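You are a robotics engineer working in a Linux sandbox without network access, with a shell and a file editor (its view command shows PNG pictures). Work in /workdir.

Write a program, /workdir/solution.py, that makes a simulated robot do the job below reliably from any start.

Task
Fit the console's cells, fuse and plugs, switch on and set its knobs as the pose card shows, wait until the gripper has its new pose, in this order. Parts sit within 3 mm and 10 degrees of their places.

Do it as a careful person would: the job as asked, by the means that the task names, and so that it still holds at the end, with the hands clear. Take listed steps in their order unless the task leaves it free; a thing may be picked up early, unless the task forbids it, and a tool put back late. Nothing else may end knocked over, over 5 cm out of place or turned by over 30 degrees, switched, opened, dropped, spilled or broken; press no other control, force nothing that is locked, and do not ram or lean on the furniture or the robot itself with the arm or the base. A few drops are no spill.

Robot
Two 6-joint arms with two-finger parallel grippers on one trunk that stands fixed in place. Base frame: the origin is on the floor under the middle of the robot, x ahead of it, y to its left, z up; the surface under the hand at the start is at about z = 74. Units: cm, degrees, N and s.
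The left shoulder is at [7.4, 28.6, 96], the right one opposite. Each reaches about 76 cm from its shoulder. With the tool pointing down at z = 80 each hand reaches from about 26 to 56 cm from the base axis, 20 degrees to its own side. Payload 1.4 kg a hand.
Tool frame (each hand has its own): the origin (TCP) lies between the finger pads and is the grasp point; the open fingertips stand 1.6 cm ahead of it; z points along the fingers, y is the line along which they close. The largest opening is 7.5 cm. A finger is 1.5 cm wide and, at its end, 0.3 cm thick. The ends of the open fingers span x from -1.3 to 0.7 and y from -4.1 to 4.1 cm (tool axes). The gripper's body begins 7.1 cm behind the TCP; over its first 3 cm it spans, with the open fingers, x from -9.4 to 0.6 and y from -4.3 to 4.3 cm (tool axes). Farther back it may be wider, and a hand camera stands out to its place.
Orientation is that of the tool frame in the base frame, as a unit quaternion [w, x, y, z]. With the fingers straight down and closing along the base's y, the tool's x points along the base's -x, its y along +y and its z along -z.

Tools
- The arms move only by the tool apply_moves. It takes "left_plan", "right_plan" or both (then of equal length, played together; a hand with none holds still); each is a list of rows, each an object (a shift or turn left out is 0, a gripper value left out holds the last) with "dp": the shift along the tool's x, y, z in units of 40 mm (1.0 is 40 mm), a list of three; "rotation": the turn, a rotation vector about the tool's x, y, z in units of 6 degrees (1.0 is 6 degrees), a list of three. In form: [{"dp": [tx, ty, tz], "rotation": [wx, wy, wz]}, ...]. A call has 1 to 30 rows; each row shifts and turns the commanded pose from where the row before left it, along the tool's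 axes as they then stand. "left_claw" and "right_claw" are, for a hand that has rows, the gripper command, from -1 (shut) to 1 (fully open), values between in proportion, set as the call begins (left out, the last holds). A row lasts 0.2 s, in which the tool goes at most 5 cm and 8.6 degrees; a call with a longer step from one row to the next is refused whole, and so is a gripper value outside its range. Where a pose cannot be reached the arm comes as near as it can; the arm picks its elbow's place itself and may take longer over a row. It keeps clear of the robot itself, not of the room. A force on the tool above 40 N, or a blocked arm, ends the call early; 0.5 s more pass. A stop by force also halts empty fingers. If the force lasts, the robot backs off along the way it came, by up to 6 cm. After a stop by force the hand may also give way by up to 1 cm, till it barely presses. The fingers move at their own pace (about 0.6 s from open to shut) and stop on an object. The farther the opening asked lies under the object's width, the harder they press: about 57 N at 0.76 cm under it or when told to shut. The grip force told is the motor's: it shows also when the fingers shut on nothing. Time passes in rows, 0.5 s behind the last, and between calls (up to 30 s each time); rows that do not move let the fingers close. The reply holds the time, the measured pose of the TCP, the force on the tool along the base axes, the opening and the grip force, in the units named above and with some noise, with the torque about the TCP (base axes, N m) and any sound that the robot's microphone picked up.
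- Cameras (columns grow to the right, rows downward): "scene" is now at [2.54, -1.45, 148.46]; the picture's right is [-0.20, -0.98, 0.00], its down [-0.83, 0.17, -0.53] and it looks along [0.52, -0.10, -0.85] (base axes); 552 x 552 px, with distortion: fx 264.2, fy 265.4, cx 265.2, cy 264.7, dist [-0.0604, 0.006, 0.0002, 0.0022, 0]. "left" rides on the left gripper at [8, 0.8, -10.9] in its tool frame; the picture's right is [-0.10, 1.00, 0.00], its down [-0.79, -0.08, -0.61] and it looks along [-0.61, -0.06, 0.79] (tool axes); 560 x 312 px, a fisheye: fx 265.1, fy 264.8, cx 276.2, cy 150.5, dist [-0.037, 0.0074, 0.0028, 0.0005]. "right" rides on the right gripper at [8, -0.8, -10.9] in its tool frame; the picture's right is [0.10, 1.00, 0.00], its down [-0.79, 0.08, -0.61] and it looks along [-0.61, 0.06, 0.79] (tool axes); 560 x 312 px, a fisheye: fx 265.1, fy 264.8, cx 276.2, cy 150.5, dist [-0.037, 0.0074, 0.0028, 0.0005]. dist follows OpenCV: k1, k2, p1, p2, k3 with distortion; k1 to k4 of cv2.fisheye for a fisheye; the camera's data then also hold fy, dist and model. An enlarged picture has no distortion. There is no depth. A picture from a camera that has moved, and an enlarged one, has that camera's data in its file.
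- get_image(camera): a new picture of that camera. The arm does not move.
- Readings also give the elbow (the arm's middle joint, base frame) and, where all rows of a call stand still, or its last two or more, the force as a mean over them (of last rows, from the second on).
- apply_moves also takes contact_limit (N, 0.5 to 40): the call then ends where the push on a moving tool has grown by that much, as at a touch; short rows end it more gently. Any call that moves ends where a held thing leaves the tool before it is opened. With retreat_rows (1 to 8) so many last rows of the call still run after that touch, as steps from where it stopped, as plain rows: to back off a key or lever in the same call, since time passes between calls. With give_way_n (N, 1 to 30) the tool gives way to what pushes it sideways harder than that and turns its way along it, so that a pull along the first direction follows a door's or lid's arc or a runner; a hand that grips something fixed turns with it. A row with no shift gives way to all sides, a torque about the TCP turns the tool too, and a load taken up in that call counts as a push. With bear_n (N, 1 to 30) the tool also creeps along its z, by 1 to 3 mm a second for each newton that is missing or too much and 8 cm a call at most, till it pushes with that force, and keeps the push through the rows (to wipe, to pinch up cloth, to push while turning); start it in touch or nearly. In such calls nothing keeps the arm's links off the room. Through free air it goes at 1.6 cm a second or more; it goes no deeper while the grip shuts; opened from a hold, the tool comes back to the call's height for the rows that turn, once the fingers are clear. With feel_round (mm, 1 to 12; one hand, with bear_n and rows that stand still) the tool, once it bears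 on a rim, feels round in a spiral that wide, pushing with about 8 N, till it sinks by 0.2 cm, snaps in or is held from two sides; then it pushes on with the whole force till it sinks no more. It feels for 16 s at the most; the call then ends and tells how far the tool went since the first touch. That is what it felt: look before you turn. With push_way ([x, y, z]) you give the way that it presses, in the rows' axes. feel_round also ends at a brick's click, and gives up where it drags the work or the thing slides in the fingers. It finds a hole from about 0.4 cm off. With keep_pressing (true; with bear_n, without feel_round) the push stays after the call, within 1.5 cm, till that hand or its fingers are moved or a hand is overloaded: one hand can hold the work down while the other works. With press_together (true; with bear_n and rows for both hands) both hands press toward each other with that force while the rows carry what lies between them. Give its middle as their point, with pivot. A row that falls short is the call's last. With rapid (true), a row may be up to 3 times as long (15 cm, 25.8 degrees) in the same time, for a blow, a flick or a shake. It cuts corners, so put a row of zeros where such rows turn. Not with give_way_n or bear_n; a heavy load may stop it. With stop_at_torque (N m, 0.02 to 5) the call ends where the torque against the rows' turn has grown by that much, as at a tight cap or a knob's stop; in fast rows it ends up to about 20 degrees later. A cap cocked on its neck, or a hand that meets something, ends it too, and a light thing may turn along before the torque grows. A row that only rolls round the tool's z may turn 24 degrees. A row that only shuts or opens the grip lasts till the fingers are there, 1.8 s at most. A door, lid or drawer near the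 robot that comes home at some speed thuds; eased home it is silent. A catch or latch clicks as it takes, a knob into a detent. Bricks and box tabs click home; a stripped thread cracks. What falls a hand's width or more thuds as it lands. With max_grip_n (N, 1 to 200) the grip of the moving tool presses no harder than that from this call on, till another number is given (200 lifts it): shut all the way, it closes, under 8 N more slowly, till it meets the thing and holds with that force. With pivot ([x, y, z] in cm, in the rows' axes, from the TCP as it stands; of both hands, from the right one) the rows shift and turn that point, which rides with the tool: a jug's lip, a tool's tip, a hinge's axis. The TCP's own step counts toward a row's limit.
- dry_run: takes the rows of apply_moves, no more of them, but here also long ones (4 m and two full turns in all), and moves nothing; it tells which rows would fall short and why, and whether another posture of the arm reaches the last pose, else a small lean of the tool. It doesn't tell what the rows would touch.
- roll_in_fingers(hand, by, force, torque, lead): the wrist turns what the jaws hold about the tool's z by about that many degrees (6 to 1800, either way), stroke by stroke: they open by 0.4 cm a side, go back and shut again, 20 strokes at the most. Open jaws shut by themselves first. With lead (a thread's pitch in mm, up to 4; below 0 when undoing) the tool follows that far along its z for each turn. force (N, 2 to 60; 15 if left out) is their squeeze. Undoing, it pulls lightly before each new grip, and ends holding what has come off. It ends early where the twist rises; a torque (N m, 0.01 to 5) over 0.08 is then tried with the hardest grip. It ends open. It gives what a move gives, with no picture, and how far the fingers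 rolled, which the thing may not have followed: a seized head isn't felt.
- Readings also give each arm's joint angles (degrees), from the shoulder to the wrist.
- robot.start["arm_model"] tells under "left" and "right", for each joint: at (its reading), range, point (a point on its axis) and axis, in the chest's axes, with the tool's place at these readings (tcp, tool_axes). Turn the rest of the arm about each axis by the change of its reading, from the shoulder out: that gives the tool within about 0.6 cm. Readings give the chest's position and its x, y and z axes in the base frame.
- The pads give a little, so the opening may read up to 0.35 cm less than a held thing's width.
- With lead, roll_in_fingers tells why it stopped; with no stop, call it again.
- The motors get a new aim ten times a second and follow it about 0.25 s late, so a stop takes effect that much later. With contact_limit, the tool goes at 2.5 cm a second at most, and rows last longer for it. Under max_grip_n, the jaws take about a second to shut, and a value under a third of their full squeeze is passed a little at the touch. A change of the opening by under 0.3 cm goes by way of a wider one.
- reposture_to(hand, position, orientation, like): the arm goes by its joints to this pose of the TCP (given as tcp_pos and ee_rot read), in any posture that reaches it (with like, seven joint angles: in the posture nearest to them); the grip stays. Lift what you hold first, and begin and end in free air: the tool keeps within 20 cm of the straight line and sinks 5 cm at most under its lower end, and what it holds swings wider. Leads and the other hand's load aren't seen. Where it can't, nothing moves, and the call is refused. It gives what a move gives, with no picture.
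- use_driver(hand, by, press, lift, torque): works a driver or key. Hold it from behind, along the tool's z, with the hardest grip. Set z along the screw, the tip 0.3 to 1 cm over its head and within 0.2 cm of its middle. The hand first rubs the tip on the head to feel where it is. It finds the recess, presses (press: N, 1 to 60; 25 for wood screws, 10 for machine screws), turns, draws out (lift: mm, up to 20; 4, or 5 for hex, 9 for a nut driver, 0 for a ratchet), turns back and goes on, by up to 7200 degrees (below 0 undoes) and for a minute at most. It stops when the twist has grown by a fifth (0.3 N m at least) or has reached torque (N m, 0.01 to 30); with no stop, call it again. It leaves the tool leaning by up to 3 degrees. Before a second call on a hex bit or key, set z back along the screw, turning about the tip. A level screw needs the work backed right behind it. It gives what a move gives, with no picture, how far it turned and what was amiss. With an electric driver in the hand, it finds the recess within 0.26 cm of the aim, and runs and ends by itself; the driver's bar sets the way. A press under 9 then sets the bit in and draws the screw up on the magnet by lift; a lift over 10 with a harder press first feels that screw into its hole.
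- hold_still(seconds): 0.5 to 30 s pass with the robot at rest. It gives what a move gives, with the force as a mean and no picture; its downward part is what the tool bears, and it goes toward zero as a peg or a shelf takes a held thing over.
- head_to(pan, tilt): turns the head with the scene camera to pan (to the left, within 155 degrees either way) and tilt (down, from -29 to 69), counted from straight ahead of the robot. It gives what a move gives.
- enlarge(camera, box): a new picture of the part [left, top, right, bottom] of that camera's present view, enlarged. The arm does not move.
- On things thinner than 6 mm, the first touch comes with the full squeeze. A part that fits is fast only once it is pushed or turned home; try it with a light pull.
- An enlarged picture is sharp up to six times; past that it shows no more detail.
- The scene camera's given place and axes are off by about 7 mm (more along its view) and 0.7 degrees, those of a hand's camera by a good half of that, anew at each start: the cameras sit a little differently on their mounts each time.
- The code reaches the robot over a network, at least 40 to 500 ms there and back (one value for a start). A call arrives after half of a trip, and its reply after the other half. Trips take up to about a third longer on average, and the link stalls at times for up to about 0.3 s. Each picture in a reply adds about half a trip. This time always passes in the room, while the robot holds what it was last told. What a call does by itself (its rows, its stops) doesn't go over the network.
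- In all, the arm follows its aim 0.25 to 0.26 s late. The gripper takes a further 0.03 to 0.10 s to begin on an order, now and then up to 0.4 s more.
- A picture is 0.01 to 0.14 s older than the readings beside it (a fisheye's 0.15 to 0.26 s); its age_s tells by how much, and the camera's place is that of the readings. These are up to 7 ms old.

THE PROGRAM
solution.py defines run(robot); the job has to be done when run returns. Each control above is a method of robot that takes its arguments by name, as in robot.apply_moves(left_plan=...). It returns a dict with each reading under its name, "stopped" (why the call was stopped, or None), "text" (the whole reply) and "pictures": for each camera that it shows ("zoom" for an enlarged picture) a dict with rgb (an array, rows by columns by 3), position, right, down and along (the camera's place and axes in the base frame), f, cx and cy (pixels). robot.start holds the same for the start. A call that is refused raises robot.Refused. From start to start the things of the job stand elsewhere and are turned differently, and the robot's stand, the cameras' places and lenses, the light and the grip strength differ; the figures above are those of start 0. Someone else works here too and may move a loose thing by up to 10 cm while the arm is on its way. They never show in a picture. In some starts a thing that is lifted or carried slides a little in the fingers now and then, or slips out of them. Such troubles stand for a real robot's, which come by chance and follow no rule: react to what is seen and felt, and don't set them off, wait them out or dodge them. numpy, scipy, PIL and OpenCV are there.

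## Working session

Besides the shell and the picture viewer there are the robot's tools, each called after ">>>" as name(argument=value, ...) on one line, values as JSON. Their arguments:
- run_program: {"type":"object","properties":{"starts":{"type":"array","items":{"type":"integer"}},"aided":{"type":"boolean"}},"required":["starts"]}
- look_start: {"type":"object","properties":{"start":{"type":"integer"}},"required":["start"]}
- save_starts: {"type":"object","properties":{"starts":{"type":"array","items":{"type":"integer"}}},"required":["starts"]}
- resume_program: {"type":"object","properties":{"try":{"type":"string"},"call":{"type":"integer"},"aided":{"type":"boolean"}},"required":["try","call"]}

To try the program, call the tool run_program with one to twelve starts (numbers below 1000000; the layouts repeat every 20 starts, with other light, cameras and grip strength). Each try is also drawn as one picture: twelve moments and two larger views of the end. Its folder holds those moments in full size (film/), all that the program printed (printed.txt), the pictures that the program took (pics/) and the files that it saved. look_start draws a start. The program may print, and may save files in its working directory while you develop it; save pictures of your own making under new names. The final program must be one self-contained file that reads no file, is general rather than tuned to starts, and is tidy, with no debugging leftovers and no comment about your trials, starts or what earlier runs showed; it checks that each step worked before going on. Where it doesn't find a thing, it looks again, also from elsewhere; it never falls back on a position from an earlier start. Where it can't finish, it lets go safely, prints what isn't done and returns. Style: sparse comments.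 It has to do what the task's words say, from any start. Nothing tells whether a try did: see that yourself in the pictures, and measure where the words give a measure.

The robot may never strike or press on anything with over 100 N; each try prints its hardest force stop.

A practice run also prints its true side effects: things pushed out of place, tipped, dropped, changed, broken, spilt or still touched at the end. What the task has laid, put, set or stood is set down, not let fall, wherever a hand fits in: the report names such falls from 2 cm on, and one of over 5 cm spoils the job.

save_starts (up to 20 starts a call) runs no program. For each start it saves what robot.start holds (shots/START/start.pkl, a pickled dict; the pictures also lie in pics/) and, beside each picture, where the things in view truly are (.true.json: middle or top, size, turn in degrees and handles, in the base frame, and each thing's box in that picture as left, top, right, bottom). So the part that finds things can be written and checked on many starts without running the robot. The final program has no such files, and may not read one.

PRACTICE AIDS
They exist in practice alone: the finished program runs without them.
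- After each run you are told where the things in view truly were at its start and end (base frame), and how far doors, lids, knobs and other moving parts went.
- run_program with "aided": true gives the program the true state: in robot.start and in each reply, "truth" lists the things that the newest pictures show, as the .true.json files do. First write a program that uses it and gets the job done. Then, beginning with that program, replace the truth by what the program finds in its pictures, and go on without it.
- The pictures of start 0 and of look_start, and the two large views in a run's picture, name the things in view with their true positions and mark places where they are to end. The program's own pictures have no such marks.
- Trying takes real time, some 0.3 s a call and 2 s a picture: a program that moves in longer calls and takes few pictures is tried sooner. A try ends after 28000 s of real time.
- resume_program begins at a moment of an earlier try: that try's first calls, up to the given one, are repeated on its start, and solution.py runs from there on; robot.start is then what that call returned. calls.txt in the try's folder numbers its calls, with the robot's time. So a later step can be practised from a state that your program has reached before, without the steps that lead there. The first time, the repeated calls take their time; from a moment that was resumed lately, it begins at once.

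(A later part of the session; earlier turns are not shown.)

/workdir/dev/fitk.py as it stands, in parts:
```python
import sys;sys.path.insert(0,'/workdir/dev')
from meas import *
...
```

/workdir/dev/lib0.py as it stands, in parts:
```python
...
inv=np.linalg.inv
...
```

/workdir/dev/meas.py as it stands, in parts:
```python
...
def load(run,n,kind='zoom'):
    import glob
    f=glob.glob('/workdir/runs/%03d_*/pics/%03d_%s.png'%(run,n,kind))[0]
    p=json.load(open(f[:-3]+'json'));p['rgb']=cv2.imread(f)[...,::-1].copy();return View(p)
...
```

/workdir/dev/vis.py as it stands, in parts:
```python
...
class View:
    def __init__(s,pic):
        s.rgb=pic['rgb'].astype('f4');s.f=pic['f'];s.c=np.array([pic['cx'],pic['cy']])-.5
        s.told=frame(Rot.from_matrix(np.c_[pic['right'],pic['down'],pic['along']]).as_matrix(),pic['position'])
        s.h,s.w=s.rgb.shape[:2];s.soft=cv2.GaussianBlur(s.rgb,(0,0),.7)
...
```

View /workdir/pics/m.png

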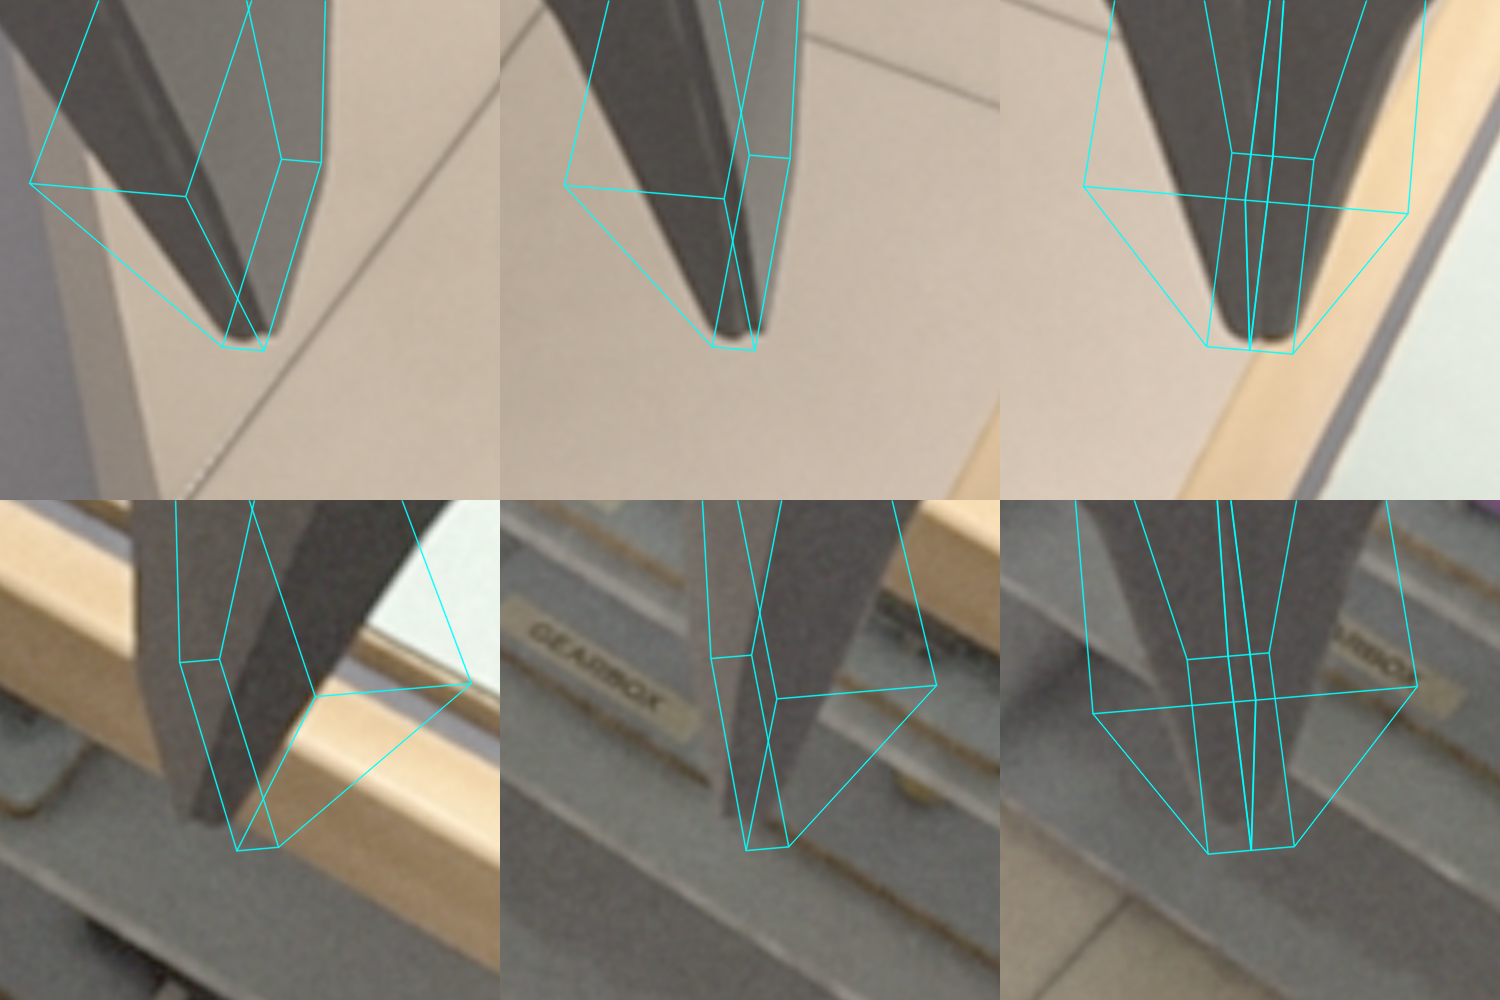

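```bash
mkdir -p /workdir/src; cd /workdir; cat > src/a_base.py <<'E'
"""Fit the servo console's cells, fuse and plugs, switch it on and set its knobs as the pose card shows.

Places are kept in the console's frame: x to its right, y away from its front, z up from its face plate (cm).
"""
import cv2
import numpy as np
from numpy.linalg import inv, norm
from scipy.spatial.transform import Rotation

# ---------------------------------------------------------------- geometry

UP = np.array([0., 0., 1.])


def rot(v):
    return Rotation.from_rotvec(v).as_matrix()


def rotvec(T):
    return Rotation.from_matrix(T[:3, :3]).as_rotvec()


def frame(R=np.eye(3), p=(0, 0, 0)):
    T = np.eye(4)
    T[:3, :3], T[:3, 3] = R, p
    return T


def twist(x):
    return frame(rot(x[3:]), x[:3])


def shift(x=0, y=0, z=0):
    return frame(p=(x, y, z))


def turn(axis, degrees):
    return frame(rot(np.eye(3)['xyz'.index(axis)] * np.radians(degrees)))


def apply(T, points):
    return np.asarray(points) @ T[:3, :3].T + T[:3, 3]


def heading(v):
    return np.degrees(np.arctan2(v[1], v[0]))


def wrap(degrees):
    return (degrees + 180) % 360 - 180


def gap(A, B):
    """The shift and turn that take pose A to pose B, along the axes they are given in."""
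    return np.r_[B[:3, 3] - A[:3, 3], rotvec(B @ inv(A))]


def moved(T, step):
    return frame(rot(step[3:]) @ T[:3, :3], T[:3, 3] + step[:3])


def spread(cm, degrees):
    return np.diag(np.r_[np.ones(3) * cm, np.ones(3) * np.radians(degrees)] ** 2)


def block(centre, size):
    corners = [[x, y, z] for x in (-.5, .5) for y in (-.5, .5) for z in (-.5, .5)]
    return np.array(centre) + np.array(corners) * size


def ring(centre, radius, count=24):
    a = np.linspace(0, 2 * np.pi, count, endpoint=False)
    return np.array(centre) + radius * np.c_[np.cos(a), np.sin(a), 0 * a]


def rod(x0, x1, radius):
    return np.r_[ring((0, 0, x0), radius), ring((0, 0, x1), radius)][:, ::-1]


# ---------------------------------------------------------------- what the things look like

COLOURS = ('red', 'yellow', 'green', 'blue')
HUE = dict(red=0, orange=17, yellow=46, green=137, blue=218)
PAINT = dict(red=(.85, .22, .22), yellow=(1, .8, .2), green=(.22, .68, .33), blue=(.2, .42, .9), dark=(.25, .29, .34))

PLATE = (14.505, 7.205)
MAT_Z = -3.4
KNOBS = {c: (-11.2 + 6 * i, -3.4) for i, c in enumerate(COLOURS)}
KNOB_RADIUS, KNOB_TOP = 1.27, 2.1
DIAL_ZERO, DIAL_STEP = 225, 27
SOCKETS = {c: (-12.2 + 3.4 * i, 4.6) for i, c in enumerate(COLOURS)}
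BAYS = ((4.2, 5.4), (4.2, 2.1), (11, 5.4), (11, 2.1))
HOLDER = (-11.8, .8)
SWITCH = (12.2, -3.6)

SOLIDS = ([(c, np.r_[ring((*p, 0), KNOB_RADIUS), ring((*p, KNOB_TOP), KNOB_RADIUS)]) for c, p in KNOBS.items()]
          + [('dark', block((*p, .45), (1.88, 1.36, .9))) for p in SOCKETS.values()]
          + [('dark', block((*p, .7), (5.9, 2.1, 1.4))) for p in BAYS]
          + [('orange', block((*HOLDER, .33), (2.08, .76, .65))), ('red', block((*SWITCH, .4), (1.8, 2.6, .8)))])

# One finger in the tool's axes, y counted outward from its pad.
FINGERTIP = np.array([(.65, 0, 1.6), (.65, .22, 1.6), (-.55, 0, 1.6), (-.55, .22, 1.6),
                      (.8, 0, 0), (.8, .42, 0), (-2, 0, 0), (-2, .42, 0)])
FINGER = np.r_[FINGERTIP, [(1.1, 0, -5.5), (1.1, 2.6, -5.5), (-6, 0, -4), (-6, 2.6, -4)]]
PALM = block((-3, 0, -8), (10, 11.5, 4.6))
TIP = 1.6


def printed_edges():
    """Points on the edges of the plate's print, their normals toward the white, and the paint behind them."""
    edges = []

    def rectangle(centre, half, counts, paint, side=1):
        for axis in (0, 1):
            for sign in (-1, 1):
                out, along = sign * np.eye(3)[axis], np.eye(3)[1 - axis]
                for k in np.linspace(-1, 1, counts[1 - axis]) * (half[1 - axis] - .2):
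                    edges.append((centre + out * half[axis] + along * k, side * out, PAINT[paint]))

    rectangle((0, 0, -.017), PLATE, (60, 30), 'dark', -1)
    rectangle((*SWITCH, .03), (1.1, 1.5), (6, 8), 'dark')
    for c in COLOURS:
        rectangle((*SOCKETS[c], 0), (1.4, 1.2), (8, 8), c)
        for a in np.radians([DIAL_ZERO - DIAL_STEP * (k + d) for k in range(10) for d in (1 / 3, 2 / 3)]):
            out = np.array([np.cos(a), np.sin(a), 0])
            edges += [((*KNOBS[c], 0) + r * out, s * out, PAINT[c]) for r, s in ((1.803, 1), (1.597, -1))]
    return [np.array(column) for column in zip(*edges)]


PRINT = printed_edges()


class Trouble(Exception):
    pass


E
cat > src/b_view.py <<'E'
# ---------------------------------------------------------------- pictures

def fill(image, points, value):
    cv2.fillConvexPoly(image, cv2.convexHull(np.round(np.clip(points, -5000, 5000) * 8).astype('i4')), value, shift=3)


def ramp(x, low, high):
    return np.clip((x - low) / (high - low), 0, 1)


def classes(rgb):
    """How much each pixel (white is about 1) belongs to each colour."""
    hue, sat, val = cv2.split(cv2.cvtColor(rgb.astype('f4'), cv2.COLOR_RGB2HSV))
    vivid = ramp(sat, .35, .5) * ramp(val, .1, .16)
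    found = {c: ramp(np.abs(wrap(hue - a)) / (22 if a > 90 else 10), 1.5, .5) * vivid for c, a in HUE.items()}
    found['white'] = ramp(sat, .3, .2) * ramp(val, .35, .6)
    found['dark'] = ramp(val, .45, .3) * ramp(sat, .55, .45)
    return found


class View:
    """An enlarged picture. Its pose T takes the console's frame to the camera's."""

    def __init__(self, picture):
        self.rgb = cv2.GaussianBlur(picture['rgb'].astype('f4'), (0, 0), .7)
        self.rgb /= np.percentile(self.rgb.min(2), 97) + 1
        self.f, self.centre = picture['f'], np.array([picture['cx'], picture['cy']]) - .5
        axes = np.c_[picture['right'], picture['down'], picture['along']]
        self.told = frame(Rotation.from_matrix(axes).as_matrix(), picture['position'])
        self.size = np.array(self.rgb.shape[1::-1])
        self.hidden = np.zeros(self.rgb.shape[:2], 'u1')
        self.T = None

    def project(self, T, points):
        p = apply(T, points)
        return p[..., :2] / np.maximum(p[..., 2:], .5) * self.f + self.centre

    def sample(self, pixels, image=None):
        x, y = np.moveaxis(pixels.astype('f4'), -1, 0)
        return cv2.remap(self.rgb if image is None else image, x, y, cv2.INTER_LINEAR, borderMode=cv2.BORDER_REPLICATE)

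    def cover(self, T, solids, margin=2):
        mask = np.zeros_like(self.hidden)
        for solid in solids:
            if apply(T, solid)[:, 2].min() > 1:
                fill(mask, self.project(T, solid), 1)
        return cv2.dilate(mask, np.ones((2 * margin + 1,) * 2, 'u1'))

    def shows(self, pixels, mask=0):
        grid = np.atleast_3d(pixels.T).T
        free = self.sample(grid, self.hidden | mask).reshape(pixels.shape[:-1]) == 0
        return free & (pixels > 3).all(-1) & (pixels < self.size - 4).all(-1)

    def from_above(self, T, half, step):
        """The plane z = 0 of frame T as a map (columns along x, rows along y), and where it is in view."""
        x, y = np.meshgrid(*[np.arange(-round(h / step), round(h / step) + 1) * step for h in half])
        pixels = self.project(T, np.dstack([x, y, 0 * x]))
        blur = step * self.f / max(T[2, 3], 5) / 2.5
        return self.sample(pixels, cv2.GaussianBlur(self.rgb, (0, 0), blur)), self.shows(pixels)

    def balance(self):
        """Take the plate for white."""
        rgb, seen = self.from_above(self.T, PLATE, .25)
        rgb = rgb[seen & (rgb.min(2) > .7 * rgb.max(2))]
        if len(rgb) > 200:
            self.rgb /= np.median(rgb[rgb.sum(1) >= np.percentile(rgb.sum(1), 70)], 0)


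class Fit:
    """Refines x in the pose A @ twist(x) @ B, from the prior (x, cov), on the edges that find() gives."""

    def __init__(self, view, find, A, B, cov, reaches, x=np.zeros(6), start=None):
        prior, mean = inv(cov), x
        x = mean if start is None else start
        for reach in reaches:
            points, normals, seen, self.tried = find(view, A @ twist(x) @ B, reach)
            for cut in (reach, reach / 2, max(reach / 4, .7)):
                middle = apply(twist(x) @ B, points)
                p = apply(A, middle)
                miss = ((seen - view.project(A, middle)) * normals).sum(1)
                d = np.c_[normals, -(normals * p[:, :2]).sum(1) / p[:, 2]] * (view.f / p[:, 2:]) @ A[:3, :3]
                J = np.c_[d, np.cross(middle - x[:3], d)]
                weight = 2 / (1 + (miss / cut) ** 2) ** 2
                self.cov = inv(prior + J.T @ (J * weight[:, None]))
                x = x + self.cov @ (J.T @ (weight * miss) - prior @ (x - mean))
        self.x, self.T = x, A @ twist(x) @ B
        self.hits = int((np.abs(miss) < 1.2).sum())
        self.share = self.hits / max(self.tried, 1)


def steepest(score, slope, steps):
    """Where each row of slope peaks near the best of score."""
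    rows = np.arange(len(score))
    j = np.clip(score.argmax(1), 3, score.shape[1] - 4)
    best = score[rows, j]
    j = j + np.array([slope[rows, j + d] for d in range(-2, 3)]).argmax(0) - 2
    left, mid, right = (slope[rows, j + d] for d in (-1, 0, 1))
    return steps[j] + .5 * np.clip(.5 * (left - right) / np.minimum(left - 2 * mid + right, -1e-6), -1, 1), best


NO_EDGES = np.zeros((0, 3)), np.zeros((0, 2)), np.zeros((0, 2)), 0


def print_edges(view, T, reach):
    points, outward, paint = PRINT
    at = view.project(T, points)
    normals = (view.project(T, points + .01 * np.cross(outward, UP)) - at)[:, ::-1] * (1, -1)
    normals /= norm(normals, axis=1, keepdims=True) + 1e-9
    scale = ((view.project(T, points + .01 * outward) - at) * normals).sum(1) * 100
    normals *= np.sign(scale)[:, None]
    ok = view.shows(at, view.cover(T, [s for _, s in SOLIDS])) & (apply(T, points)[:, 2] > 2) & (np.abs(scale) > 7)
    if not ok.any():
        return NO_EDGES
    points, normals, at, paint = points[ok], normals[ok], at[ok], paint[ok, None]
    steps = np.arange(-reach - 3, reach + 3.1, .5)
    line = view.sample(at[:, None] + steps[:, None] * normals[:, None]) + .03
    white = line[:, 8:]
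    got, want = np.log(line[:, :-8] / white), np.log(paint)
    alike = (got * want).sum(2) / (norm(got, axis=2) * norm(want, axis=2) + 1e-6)
    neutral = np.exp(-(np.log(white.max(2) / white.min(2)) / .5) ** 2)
    slope = ((line[:, 6:-2] - line[:, 2:-6]) * (1 - paint)).sum(2) / ((1 - paint) ** 2).sum(2)
    slope /= white.mean(2).max(1, keepdims=True)
    offset, score = steepest(slope * ramp(alike, .8, .92) * neutral, slope, steps[4:-4])
    ok = score > .12
    return points[ok], normals[ok], (at + offset[:, None] * normals)[ok], len(ok)


def outline(solids, member, keep=None):
    """An edge finder for the outlines of convex solids whose pixels member() knows."""
    def find(view, T, reach):
        points, normals = [], []
        for solid in solids:
            at = view.project(T, solid)
            hull = cv2.convexHull(at.astype('f4'), returnPoints=False)[:, 0]
            hull = np.r_[hull, hull[0]]
            sides = np.diff(at[hull], axis=0)
            run = np.r_[0, np.cumsum(norm(sides, axis=1))]
            marks = np.arange(1, run[-1], max(2, run[-1] / 120))
            side = np.searchsorted(run, marks) - 1
            points.append(np.array([np.interp(marks, run, c) for c in solid[hull].T]).T)
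            normals.append(sides[side, ::-1] * (1, -1) / np.diff(run)[side, None])
        points, normals = np.concatenate(points), np.concatenate(normals)
        at = view.project(T, points)
        ok = view.shows(at) & (True if keep is None else keep(points))
        if not ok.any():
            return NO_EDGES
        points, normals, at = points[ok], normals[ok], at[ok]
        span = 4 + int(view.f / 400)
        steps = np.arange(-2 * reach - span - 2, 2 * reach + span + 2.1) / 2
        line = view.sample(at[:, None] + steps[:, None] * normals[:, None])
        inside, outside = line[:, :-2 * span], line[:, 2 * span:]
        slope = norm(line[:, span + 2:2 - span] - line[:, span - 2:-2 - span], axis=2)
        drop = np.clip(member(inside) - member(outside), 0, 1)
        offset, score = steepest(slope * drop ** 2, slope, steps[span:-span])
        ok = score > .03
        return points[ok], normals[ok], (at + offset[:, None] * normals)[ok], len(ok)
    return find


def draw_console(project, shape, names, T):
    """A label picture of the console as T and project() show it."""
    labels = np.full(shape, -1, 'f4')
    flat = [('white', block((x, 0, 0), (1, 2 * PLATE[1], 0))) for x in np.linspace(-14, 14, 30)]
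    flat += [(c, block((*p, 0), (2.8, 2.4, 0))) for c, p in SOCKETS.items()]
    for colour, solid in flat + sorted(SOLIDS, key=lambda s: -norm(apply(T, s[1]).mean(0))):
        if apply(T, solid)[:, 2].min() > 1:
            fill(labels, project(solid), names.index(colour))
    return [(labels == i).astype('f4') for i in range(len(names))]


def evidence(rgb, seen):
    found = classes(rgb)
    layers = np.array([m * seen * dict(white=.3, dark=.15).get(c, 1) for c, m in found.items()], 'f4')
    return list(found), 1.5 * layers - .5 * layers[:-1].sum(0)


def match_console(view, T):
    """Where the console lies when T may be some degrees off, as an edge finder of matched points."""
    k = 7
    pad = int(.16 * view.f / k)
    small = [cv2.resize(i.astype('f4'), tuple(view.size // k), interpolation=cv2.INTER_AREA) for i in (view.rgb, 1 - view.hidden)]
    names, layers = evidence(*small)
    size = view.size // k + 2 * pad
    model = draw_console(lambda p: (view.project(T, p) + .5) / k - .5 + pad, size[::-1], names, T)
    best = -np.inf, None, None
    for angle in (-6, -3, 0, 3, 6):
        for scale in (.86, .93, 1, 1.07, 1.15):
            warp = cv2.getRotationMatrix2D(tuple(size / 2), angle, scale)
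            score = sum(cv2.matchTemplate(cv2.warpAffine(m, warp, tuple(size)), seen, cv2.TM_CCORR)
                        for m, seen in zip(model, layers)) / scale ** .5
            _, top, _, corner = cv2.minMaxLoc(score)
            if top > best[0]:
                best = top, warp, corner
    _, warp, corner = best
    points = np.array([(x, y, .5) for x in range(-14, 15, 2) for y in range(-7, 8, 2)])
    at = view.project(T, points)
    ok = (at > -20).all(1) & (at < view.size + 20).all(1) & (apply(T, points)[:, 2] > 2)
    seen = (((at[ok] + .5) / k - .5 + pad) @ warp[:, :2].T + warp[:, 2] - corner + .5) * k - .5
    edges = np.r_[points[ok], points[ok]], np.repeat(np.eye(2), ok.sum(), 0) / 20, np.r_[seen, seen], 1
    return lambda *_: edges


def track_console(view, A, B, cov, x=np.zeros(6)):
    """The console's pose in a view, or None."""
    def good(fit):
        return fit.hits >= 25 and fit.share > .55

    fit = Fit(view, print_edges, A, B, cov, (14, 10, 6, 4, 2, 2), x)
    if not good(fit):
        cov = cov + spread(.5, 2)
        rough = Fit(view, match_console(view, A @ twist(x) @ B), A, B, cov, (20, 20), x)
        fit = Fit(view, print_edges, A, B, cov, (14, 10, 6, 4, 2, 2), x, rough.x)
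    return fit if good(fit) else None


def search_console(view, height):
    """The console's rough pose in the base frame, from a wide view of the table."""
    step, middle = .5, np.array([50, 0, height])
    names, layers = evidence(*view.from_above(inv(view.told) @ frame(p=middle), (50, 65), step))
    best = -np.inf, None
    for angle in range(0, 360, 5):
        R = turn('z', angle)
        model = draw_console(lambda p: apply(R, p)[:, :2] / step + 33, (67, 67), names, shift(z=99) @ turn('x', 180))
        score = sum(cv2.matchTemplate(seen, m, cv2.TM_CCORR) for m, seen in zip(model, layers))
        _, top, _, corner = cv2.minMaxLoc(score)
        if top > best[0]:
            best = top, frame(R[:3, :3], middle + [*(np.add(corner, 33) * step - (50, 65)), 0])
    return best[1]


E
cat > dev/dbg.py <<'E'
import sys,glob,json,pickle,time
sys.path.insert(0,'/workdir/dev')
exec(''.join(open(f).read() for f in sorted(glob.glob('/workdir/src/[a-y]_*.py'))))
np.set_printoptions(precision=2,suppress=True,linewidth=170)
TK=frame(np.c_[np.array([-1,-1,0])/2**.5,np.array([1,-1,0])/2**.5,[0,0,1]],[49.1,-6.0,78.3])
def loadpic(run,n,kind='zoom'):
    f=glob.glob('/workdir/runs/%03d_*/pics/%03d_%s.png'%(run,n,kind))[0]
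    p=json.load(open(f[:-3]+'json'));p['rgb']=cv2.imread(f)[...,::-1].copy();return p
def show(v,k=1,gam=.7):
    im=(255*np.clip(v.rgb*.9,0,1)**gam).astype('u1')[...,::-1]
    return cv2.resize(im,None,fx=k,fy=k,interpolation=cv2.INTER_CUBIC)
def hull(im,v,T,S,k=1,col=(255,255,0)):
    for P in S:
        if apply(T,P)[:,2].min()>1: cv2.polylines(im,[cv2.convexHull(np.round(((v.project(T,P)+.5)*k-.5)*8).astype('i4'))],True,col,1,cv2.LINE_AA,3)
def dots(im,v,T,find,k=1,reach=2):
    P,n,x,_=find(v,T,reach);r=((x-v.project(T,P))*n).sum(1)
    for p,e in zip(x,r): cv2.circle(im,tuple(int(a) for a in np.round((p+.5)*k-.5)),1,(0,255,0) if abs(e)<.8 else (255,0,255),-1)
def label(im,s): im=np.ascontiguousarray(im);cv2.putText(im,str(s),(3,14),0,.5,(255,0,255));return im
def sheet(ims,cols,path='/workdir/pics/m.png',scale=1):
    ims=[cv2.resize(np.ascontiguousarray(i),None,fx=scale,fy=scale,interpolation=cv2.INTER_AREA) for i in ims]
    h=max(i.shape[0] for i in ims);w=max(i.shape[1] for i in ims)
    M=np.zeros((h*((len(ims)+cols-1)//cols),w*min(cols,len(ims)),3),'u1')
    for k,i in enumerate(ims):M[k//cols*h:k//cols*h+i.shape[0],k%cols*w:k%cols*w+i.shape[1]]=i
    cv2.imwrite(path,M)
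E
cat > dev/t.py <<'E'
from dbg import *
D=pickle.load(open('/workdir/runs/006_start0/log.pkl','rb'))
Ts=pickle.load(open('/workdir/dev/Ts1.pkl','rb'))
ims=[]
for i,e in enumerate(D['log']):
    if e['tag'] not in('wide',) and i!=0: continue
    v=View(e['pic']);h=e['cam'];t=time.time()
    if h!='scene':
        q=e[h][h+'_ee_rot'];Tr=frame(Rotation.from_quat([*q[1:],q[0]]).as_matrix(),e[h][h+'_tcp_pos'])
        A=inv(v.told)@Tr;B=inv(Tr)@TK;w=7.5
        S=[(FINGER+[0,w/2,0])*[1,s,1] for s in(1,-1)]+[PALM]
        v.hidden=v.cover(A,S,8)
    else: A=inv(v.told)@TK;B=np.eye(4);S=[]
    f=track_console(v,A,B,spread(.7,2.5))
    if f is None: print(i,None);continue
    print(i,f.hits,round(f.share,2),gap(inv(f.T),inv(Ts[i])),round(time.time()-t,2))
    if i in(0,4,12,24,36,41):
        v.T=f.T;v.balance();im=show(v);hull(im,v,A,S);dots(im,v,f.T,print_edges);ims.append(label(im,i))
sheet(ims,3,scale=.9)
E
cd dev; python3 t.py
```

```text
0 317 1.0 [ 0.  0. -0. -0.  0.  0.] 0.04
4 182 0.97 [-0.01 -0.01  0.01  0.   -0.    0.  ] 0.02
5 235 0.95 [-0.01 -0.01  0.    0.   -0.    0.  ] 0.03
6 234 0.96 [0. 0. 0. 0. 0. 0.] 0.03
7 197 0.99 [ 0. -0.  0.  0.  0.  0.] 0.03
8 133 0.97 [ 0.   -0.01 -0.    0.    0.   -0.  ] 0.02
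9 232 0.93 [-0.   -0.03 -0.    0.    0.   -0.  ] 0.03
10 138 0.6 [ 0.06 -0.02  0.01  0.    0.    0.  ] 0.03
12 93 0.58 [ 0.23  0.23  0.12 -0.01  0.01  0.01] 0.02
14 92 0.56 [ 1.15  0.6   1.32 -0.06  0.03  0.03] 0.02
16 214 0.96 [-0.01 -0.01  0.01  0.   -0.    0.  ] 0.03
17 330 0.97 [-0. -0. -0.  0. -0.  0.] 0.21
19 307 0.98 [ 0.   -0.01  0.    0.    0.    0.  ] 0.2
21 196 0.94 [-0.01  0.01 -0.   -0.   -0.    0.  ] 0.2
23 194 1.0 [ 0.  0. -0. -0.  0.  0.] 0.02
24 79 1.0 [ 0.01 -0.16 -0.02  0.01  0.   -0.  ] 0.02
26 132 0.98 [ 0.   -0.01  0.    0.    0.    0.  ] 0.02
28 83 0.94 [ 0.03 -0.04  0.    0.    0.   -0.  ] 0.17
30 77 0.95 [ 0.   -0.01 -0.    0.    0.    0.  ] 0.02
32 157 1.0 [ 0.  0.  0. -0.  0.  0.] 0.02
34 234 0.98 [-0.01 -0.01  0.01  0.   -0.   -0.  ] 0.2
36 59 0.94 [-0.88  0.95  0.63 -0.03 -0.05  0.02] 0.19
38 56 1.0 [-0.01 -0.04  0.01  0.   -0.    0.  ] 0.19
40 188 1.0 [-0. -0. -0.  0. -0. -0.] 0.2
41 142 0.92 [-0.  0.  0. -0. -0. -0.] 0.2
43 145 0.85 [-0. -0. -0.  0. -0. -0.] 0.2
45 197 1.0 [-0. -0. -0.  0. -0.  0.] 0.03
46 128 0.57 [-0.49 -0.    0.42 -0.01 -0.02 -0.02] 0.03
47 184 1.0 [ 0.01 -0.   -0.01  0.    0.    0.  ] 0.02
49 107 1.0 [ 0. -0.  0. -0.  0.  0.] 0.02
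51 88 0.95 [ 0.    0.   -0.01  0.   -0.   -0.  ] 0.02
53 137 0.97 [-0.   -0.   -0.01  0.   -0.    0.  ] 0.02
```

View /workdir/pics/m.png

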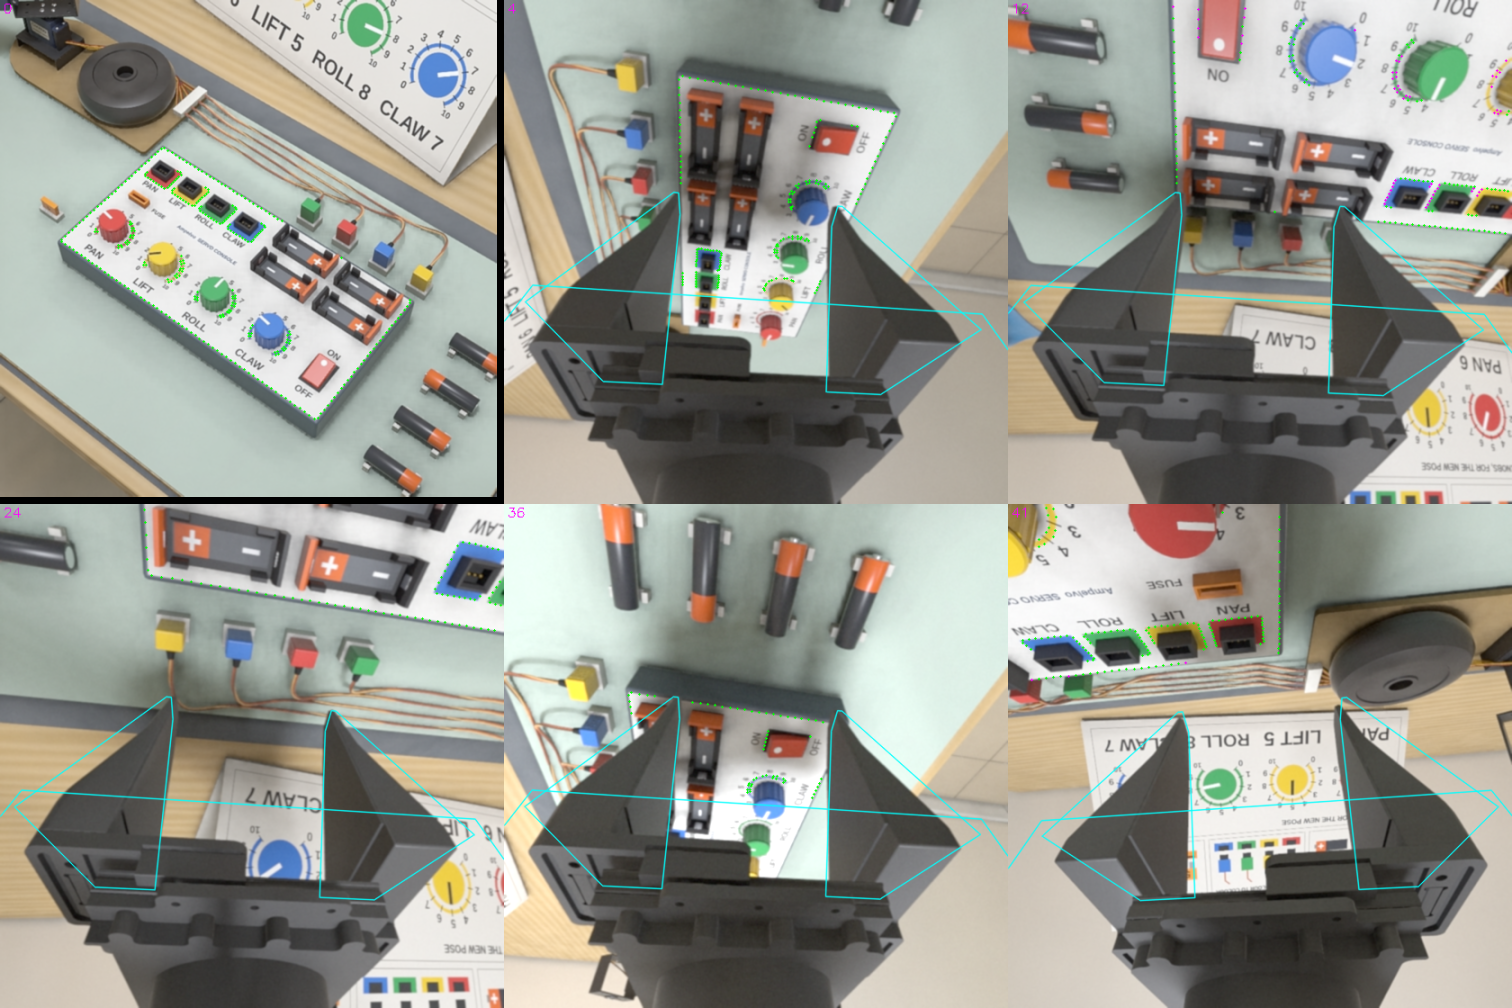

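```bash
cd /workdir; python3 - <<'E'
import re
s=open('src/a_base.py').read()
s=s.replace("PALM = block((-3, 0, -8), (10, 11.5, 4.6))","PALM = block((-4.4, 0, -9), (10, 11.5, 4.4))")
open('src/a_base.py','w').write(s)
s=open('src/b_view.py').read()
a=s.index("def track_console");b=s.index("def search_console")
s=s[:a]+'''def track_console(view, A, B, cov, x=np.zeros(6)):
    """The fit of the console's print in a view, or None."""
    reaches = 14, 10, 6, 4, 2, 2
    fit = Fit(view, print_edges, A, B, cov, reaches, x)
    if fit.share < .85:
        cov = cov + spread(.5, 2)
        rough = Fit(view, match_console(view, A @ twist(x) @ B), A, B, cov, (20, 20), x)
        other = Fit(view, print_edges, A, B, cov, reaches, x, rough.x)
        fit = other if other.hits > 1.1 * fit.hits else fit
    return fit if fit.hits >= 25 and fit.share > .65 else None


'''+s[b:]
open('src/b_view.py','w').write(s)
E
cat > dev/t.py <<'E'
from dbg import *
ims=[]
for s in range(20):
    st=pickle.load(open('/workdir/shots/%d/start.pkl'%s,'rb'))
    v=View(st['pictures']['scene']);t=time.time()
    T=search_console(v,78)
    print(s,T[:3,3],heading(T[:,0]),round(time.time()-t,1),st['right_tcp_pos'],st['left_tcp_pos'],st['head pan, tilt'])
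    if s in(0,3,6,9):
        im,ok=v.from_above(inv(v.told)@TK@shift(z=MAT_Z),(45,35),.13);im=(255*np.clip(im*.9,0,1)).astype('u1')[::-1,:,::-1].copy()
        for u in range(-40,41,10):
            for w in range(-30,31,10): cv2.drawMarker(im,(int((u+45)/.13),int((35-w)/.13)),(255,0,255),0,6)
        ims.append(label(im,s))
sheet(ims,2)
E
cd dev; python3 t.py
```

```text
0 [79.  19.5 78. ] -145.0 0.7 [31.17, -23.72, 97.81] [27.27, 3.25, 97.96] [-11.4, 58.3]
1 [72.5 14.  78. ] -145.0 0.6 [27.51, -27.99, 97.77] [27.39, 1.94, 97.95] [-5.7, 55.8]
2 [79.5 16.  78. ] -145.0 0.6 [29.6, -26.04, 97.82] [27.42, 1.33, 97.96] [-14.5, 58.3]
3 [66.  15.5 78. ] -175.00000000000003 0.7 [27.86, -27.88, 97.85] [27.13, 4.06, 97.99] [-9.2, 58.5]
4 [67.  15.5 78. ] -175.00000000000003 0.7 [29.63, -26.33, 97.88] [27.12, 4.27, 97.98] [-6.5, 58.9]
5 [68.5 10.5 78. ] 175.0 0.7 [30.92, -24.51, 101.87] [27.45, 0.77, 98.05] [-13.3, 58.7]
6 [72. 22. 78.] -145.0 0.7 [31.77, -23.24, 100.68] [26.86, 5.49, 97.94] [-6.2, 58.5]
7 [65. 14. 78.] 175.0 0.6 [30.43, -25.1, 97.82] [27.3, 2.41, 97.96] [-14.3, 59.2]
8 [66. 13. 78.] 175.0 0.6 [27.74, -27.57, 101.8] [27.33, 2.17, 97.95] [-9.2, 58.7]
9 [61.5 11.  78. ] 170.0 0.6 [28.0, -27.71, 97.79] [27.39, 1.71, 97.96] [-10.7, 58.5]
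10 [69.5 17.5 78. ] -175.00000000000003 0.7 [31.01, -24.29, 97.81] [27.11, 4.43, 97.96] [-6.8, 58.4]
11 [66.  10.5 78. ] 175.0 0.7 [31.9, -23.2, 97.86] [27.06, 1.0, 98.13] [-11.0, 58.5]
12 [49.5 -5.5 78. ] -135.0 0.7 [32.47, -22.4, 100.22] [26.87, 5.45, 97.96] [-8.3, 58.3]
13 [70.5 13.  78. ] -145.0 0.7 [29.08, -26.57, 101.36] [27.21, 3.06, 97.96] [-12.0, 58.8]
14 [59.5 11.5 78. ] 175.0 0.8 [27.66, -28.05, 102.94] [27.31, 1.05, 97.95] [-11.7, 58.7]
15 [65.5 19.5 78. ] -170.0 0.8 [30.95, -24.46, 97.84] [27.09, 4.27, 97.91] [-14.9, 58.4]
16 [61.  10.5 78. ] 175.0 0.8 [31.38, -23.73, 97.83] [27.38, 1.64, 98.0] [-5.9, 59.1]
17 [77.5 12.5 78. ] -145.0 0.8 [31.89, -29.83, 97.8] [27.36, 1.87, 97.97] [-9.3, 58.7]
18 [66.5 15.  78. ] 175.0 0.8 [31.8, -28.58, 103.1] [27.31, 2.52, 97.96] [-4.5, 59.3]
19 [76. 15. 78.] -145.0 0.7 [32.57, -22.33, 97.83] [27.23, 2.88, 97.92] [-6.1, 58.7]
```

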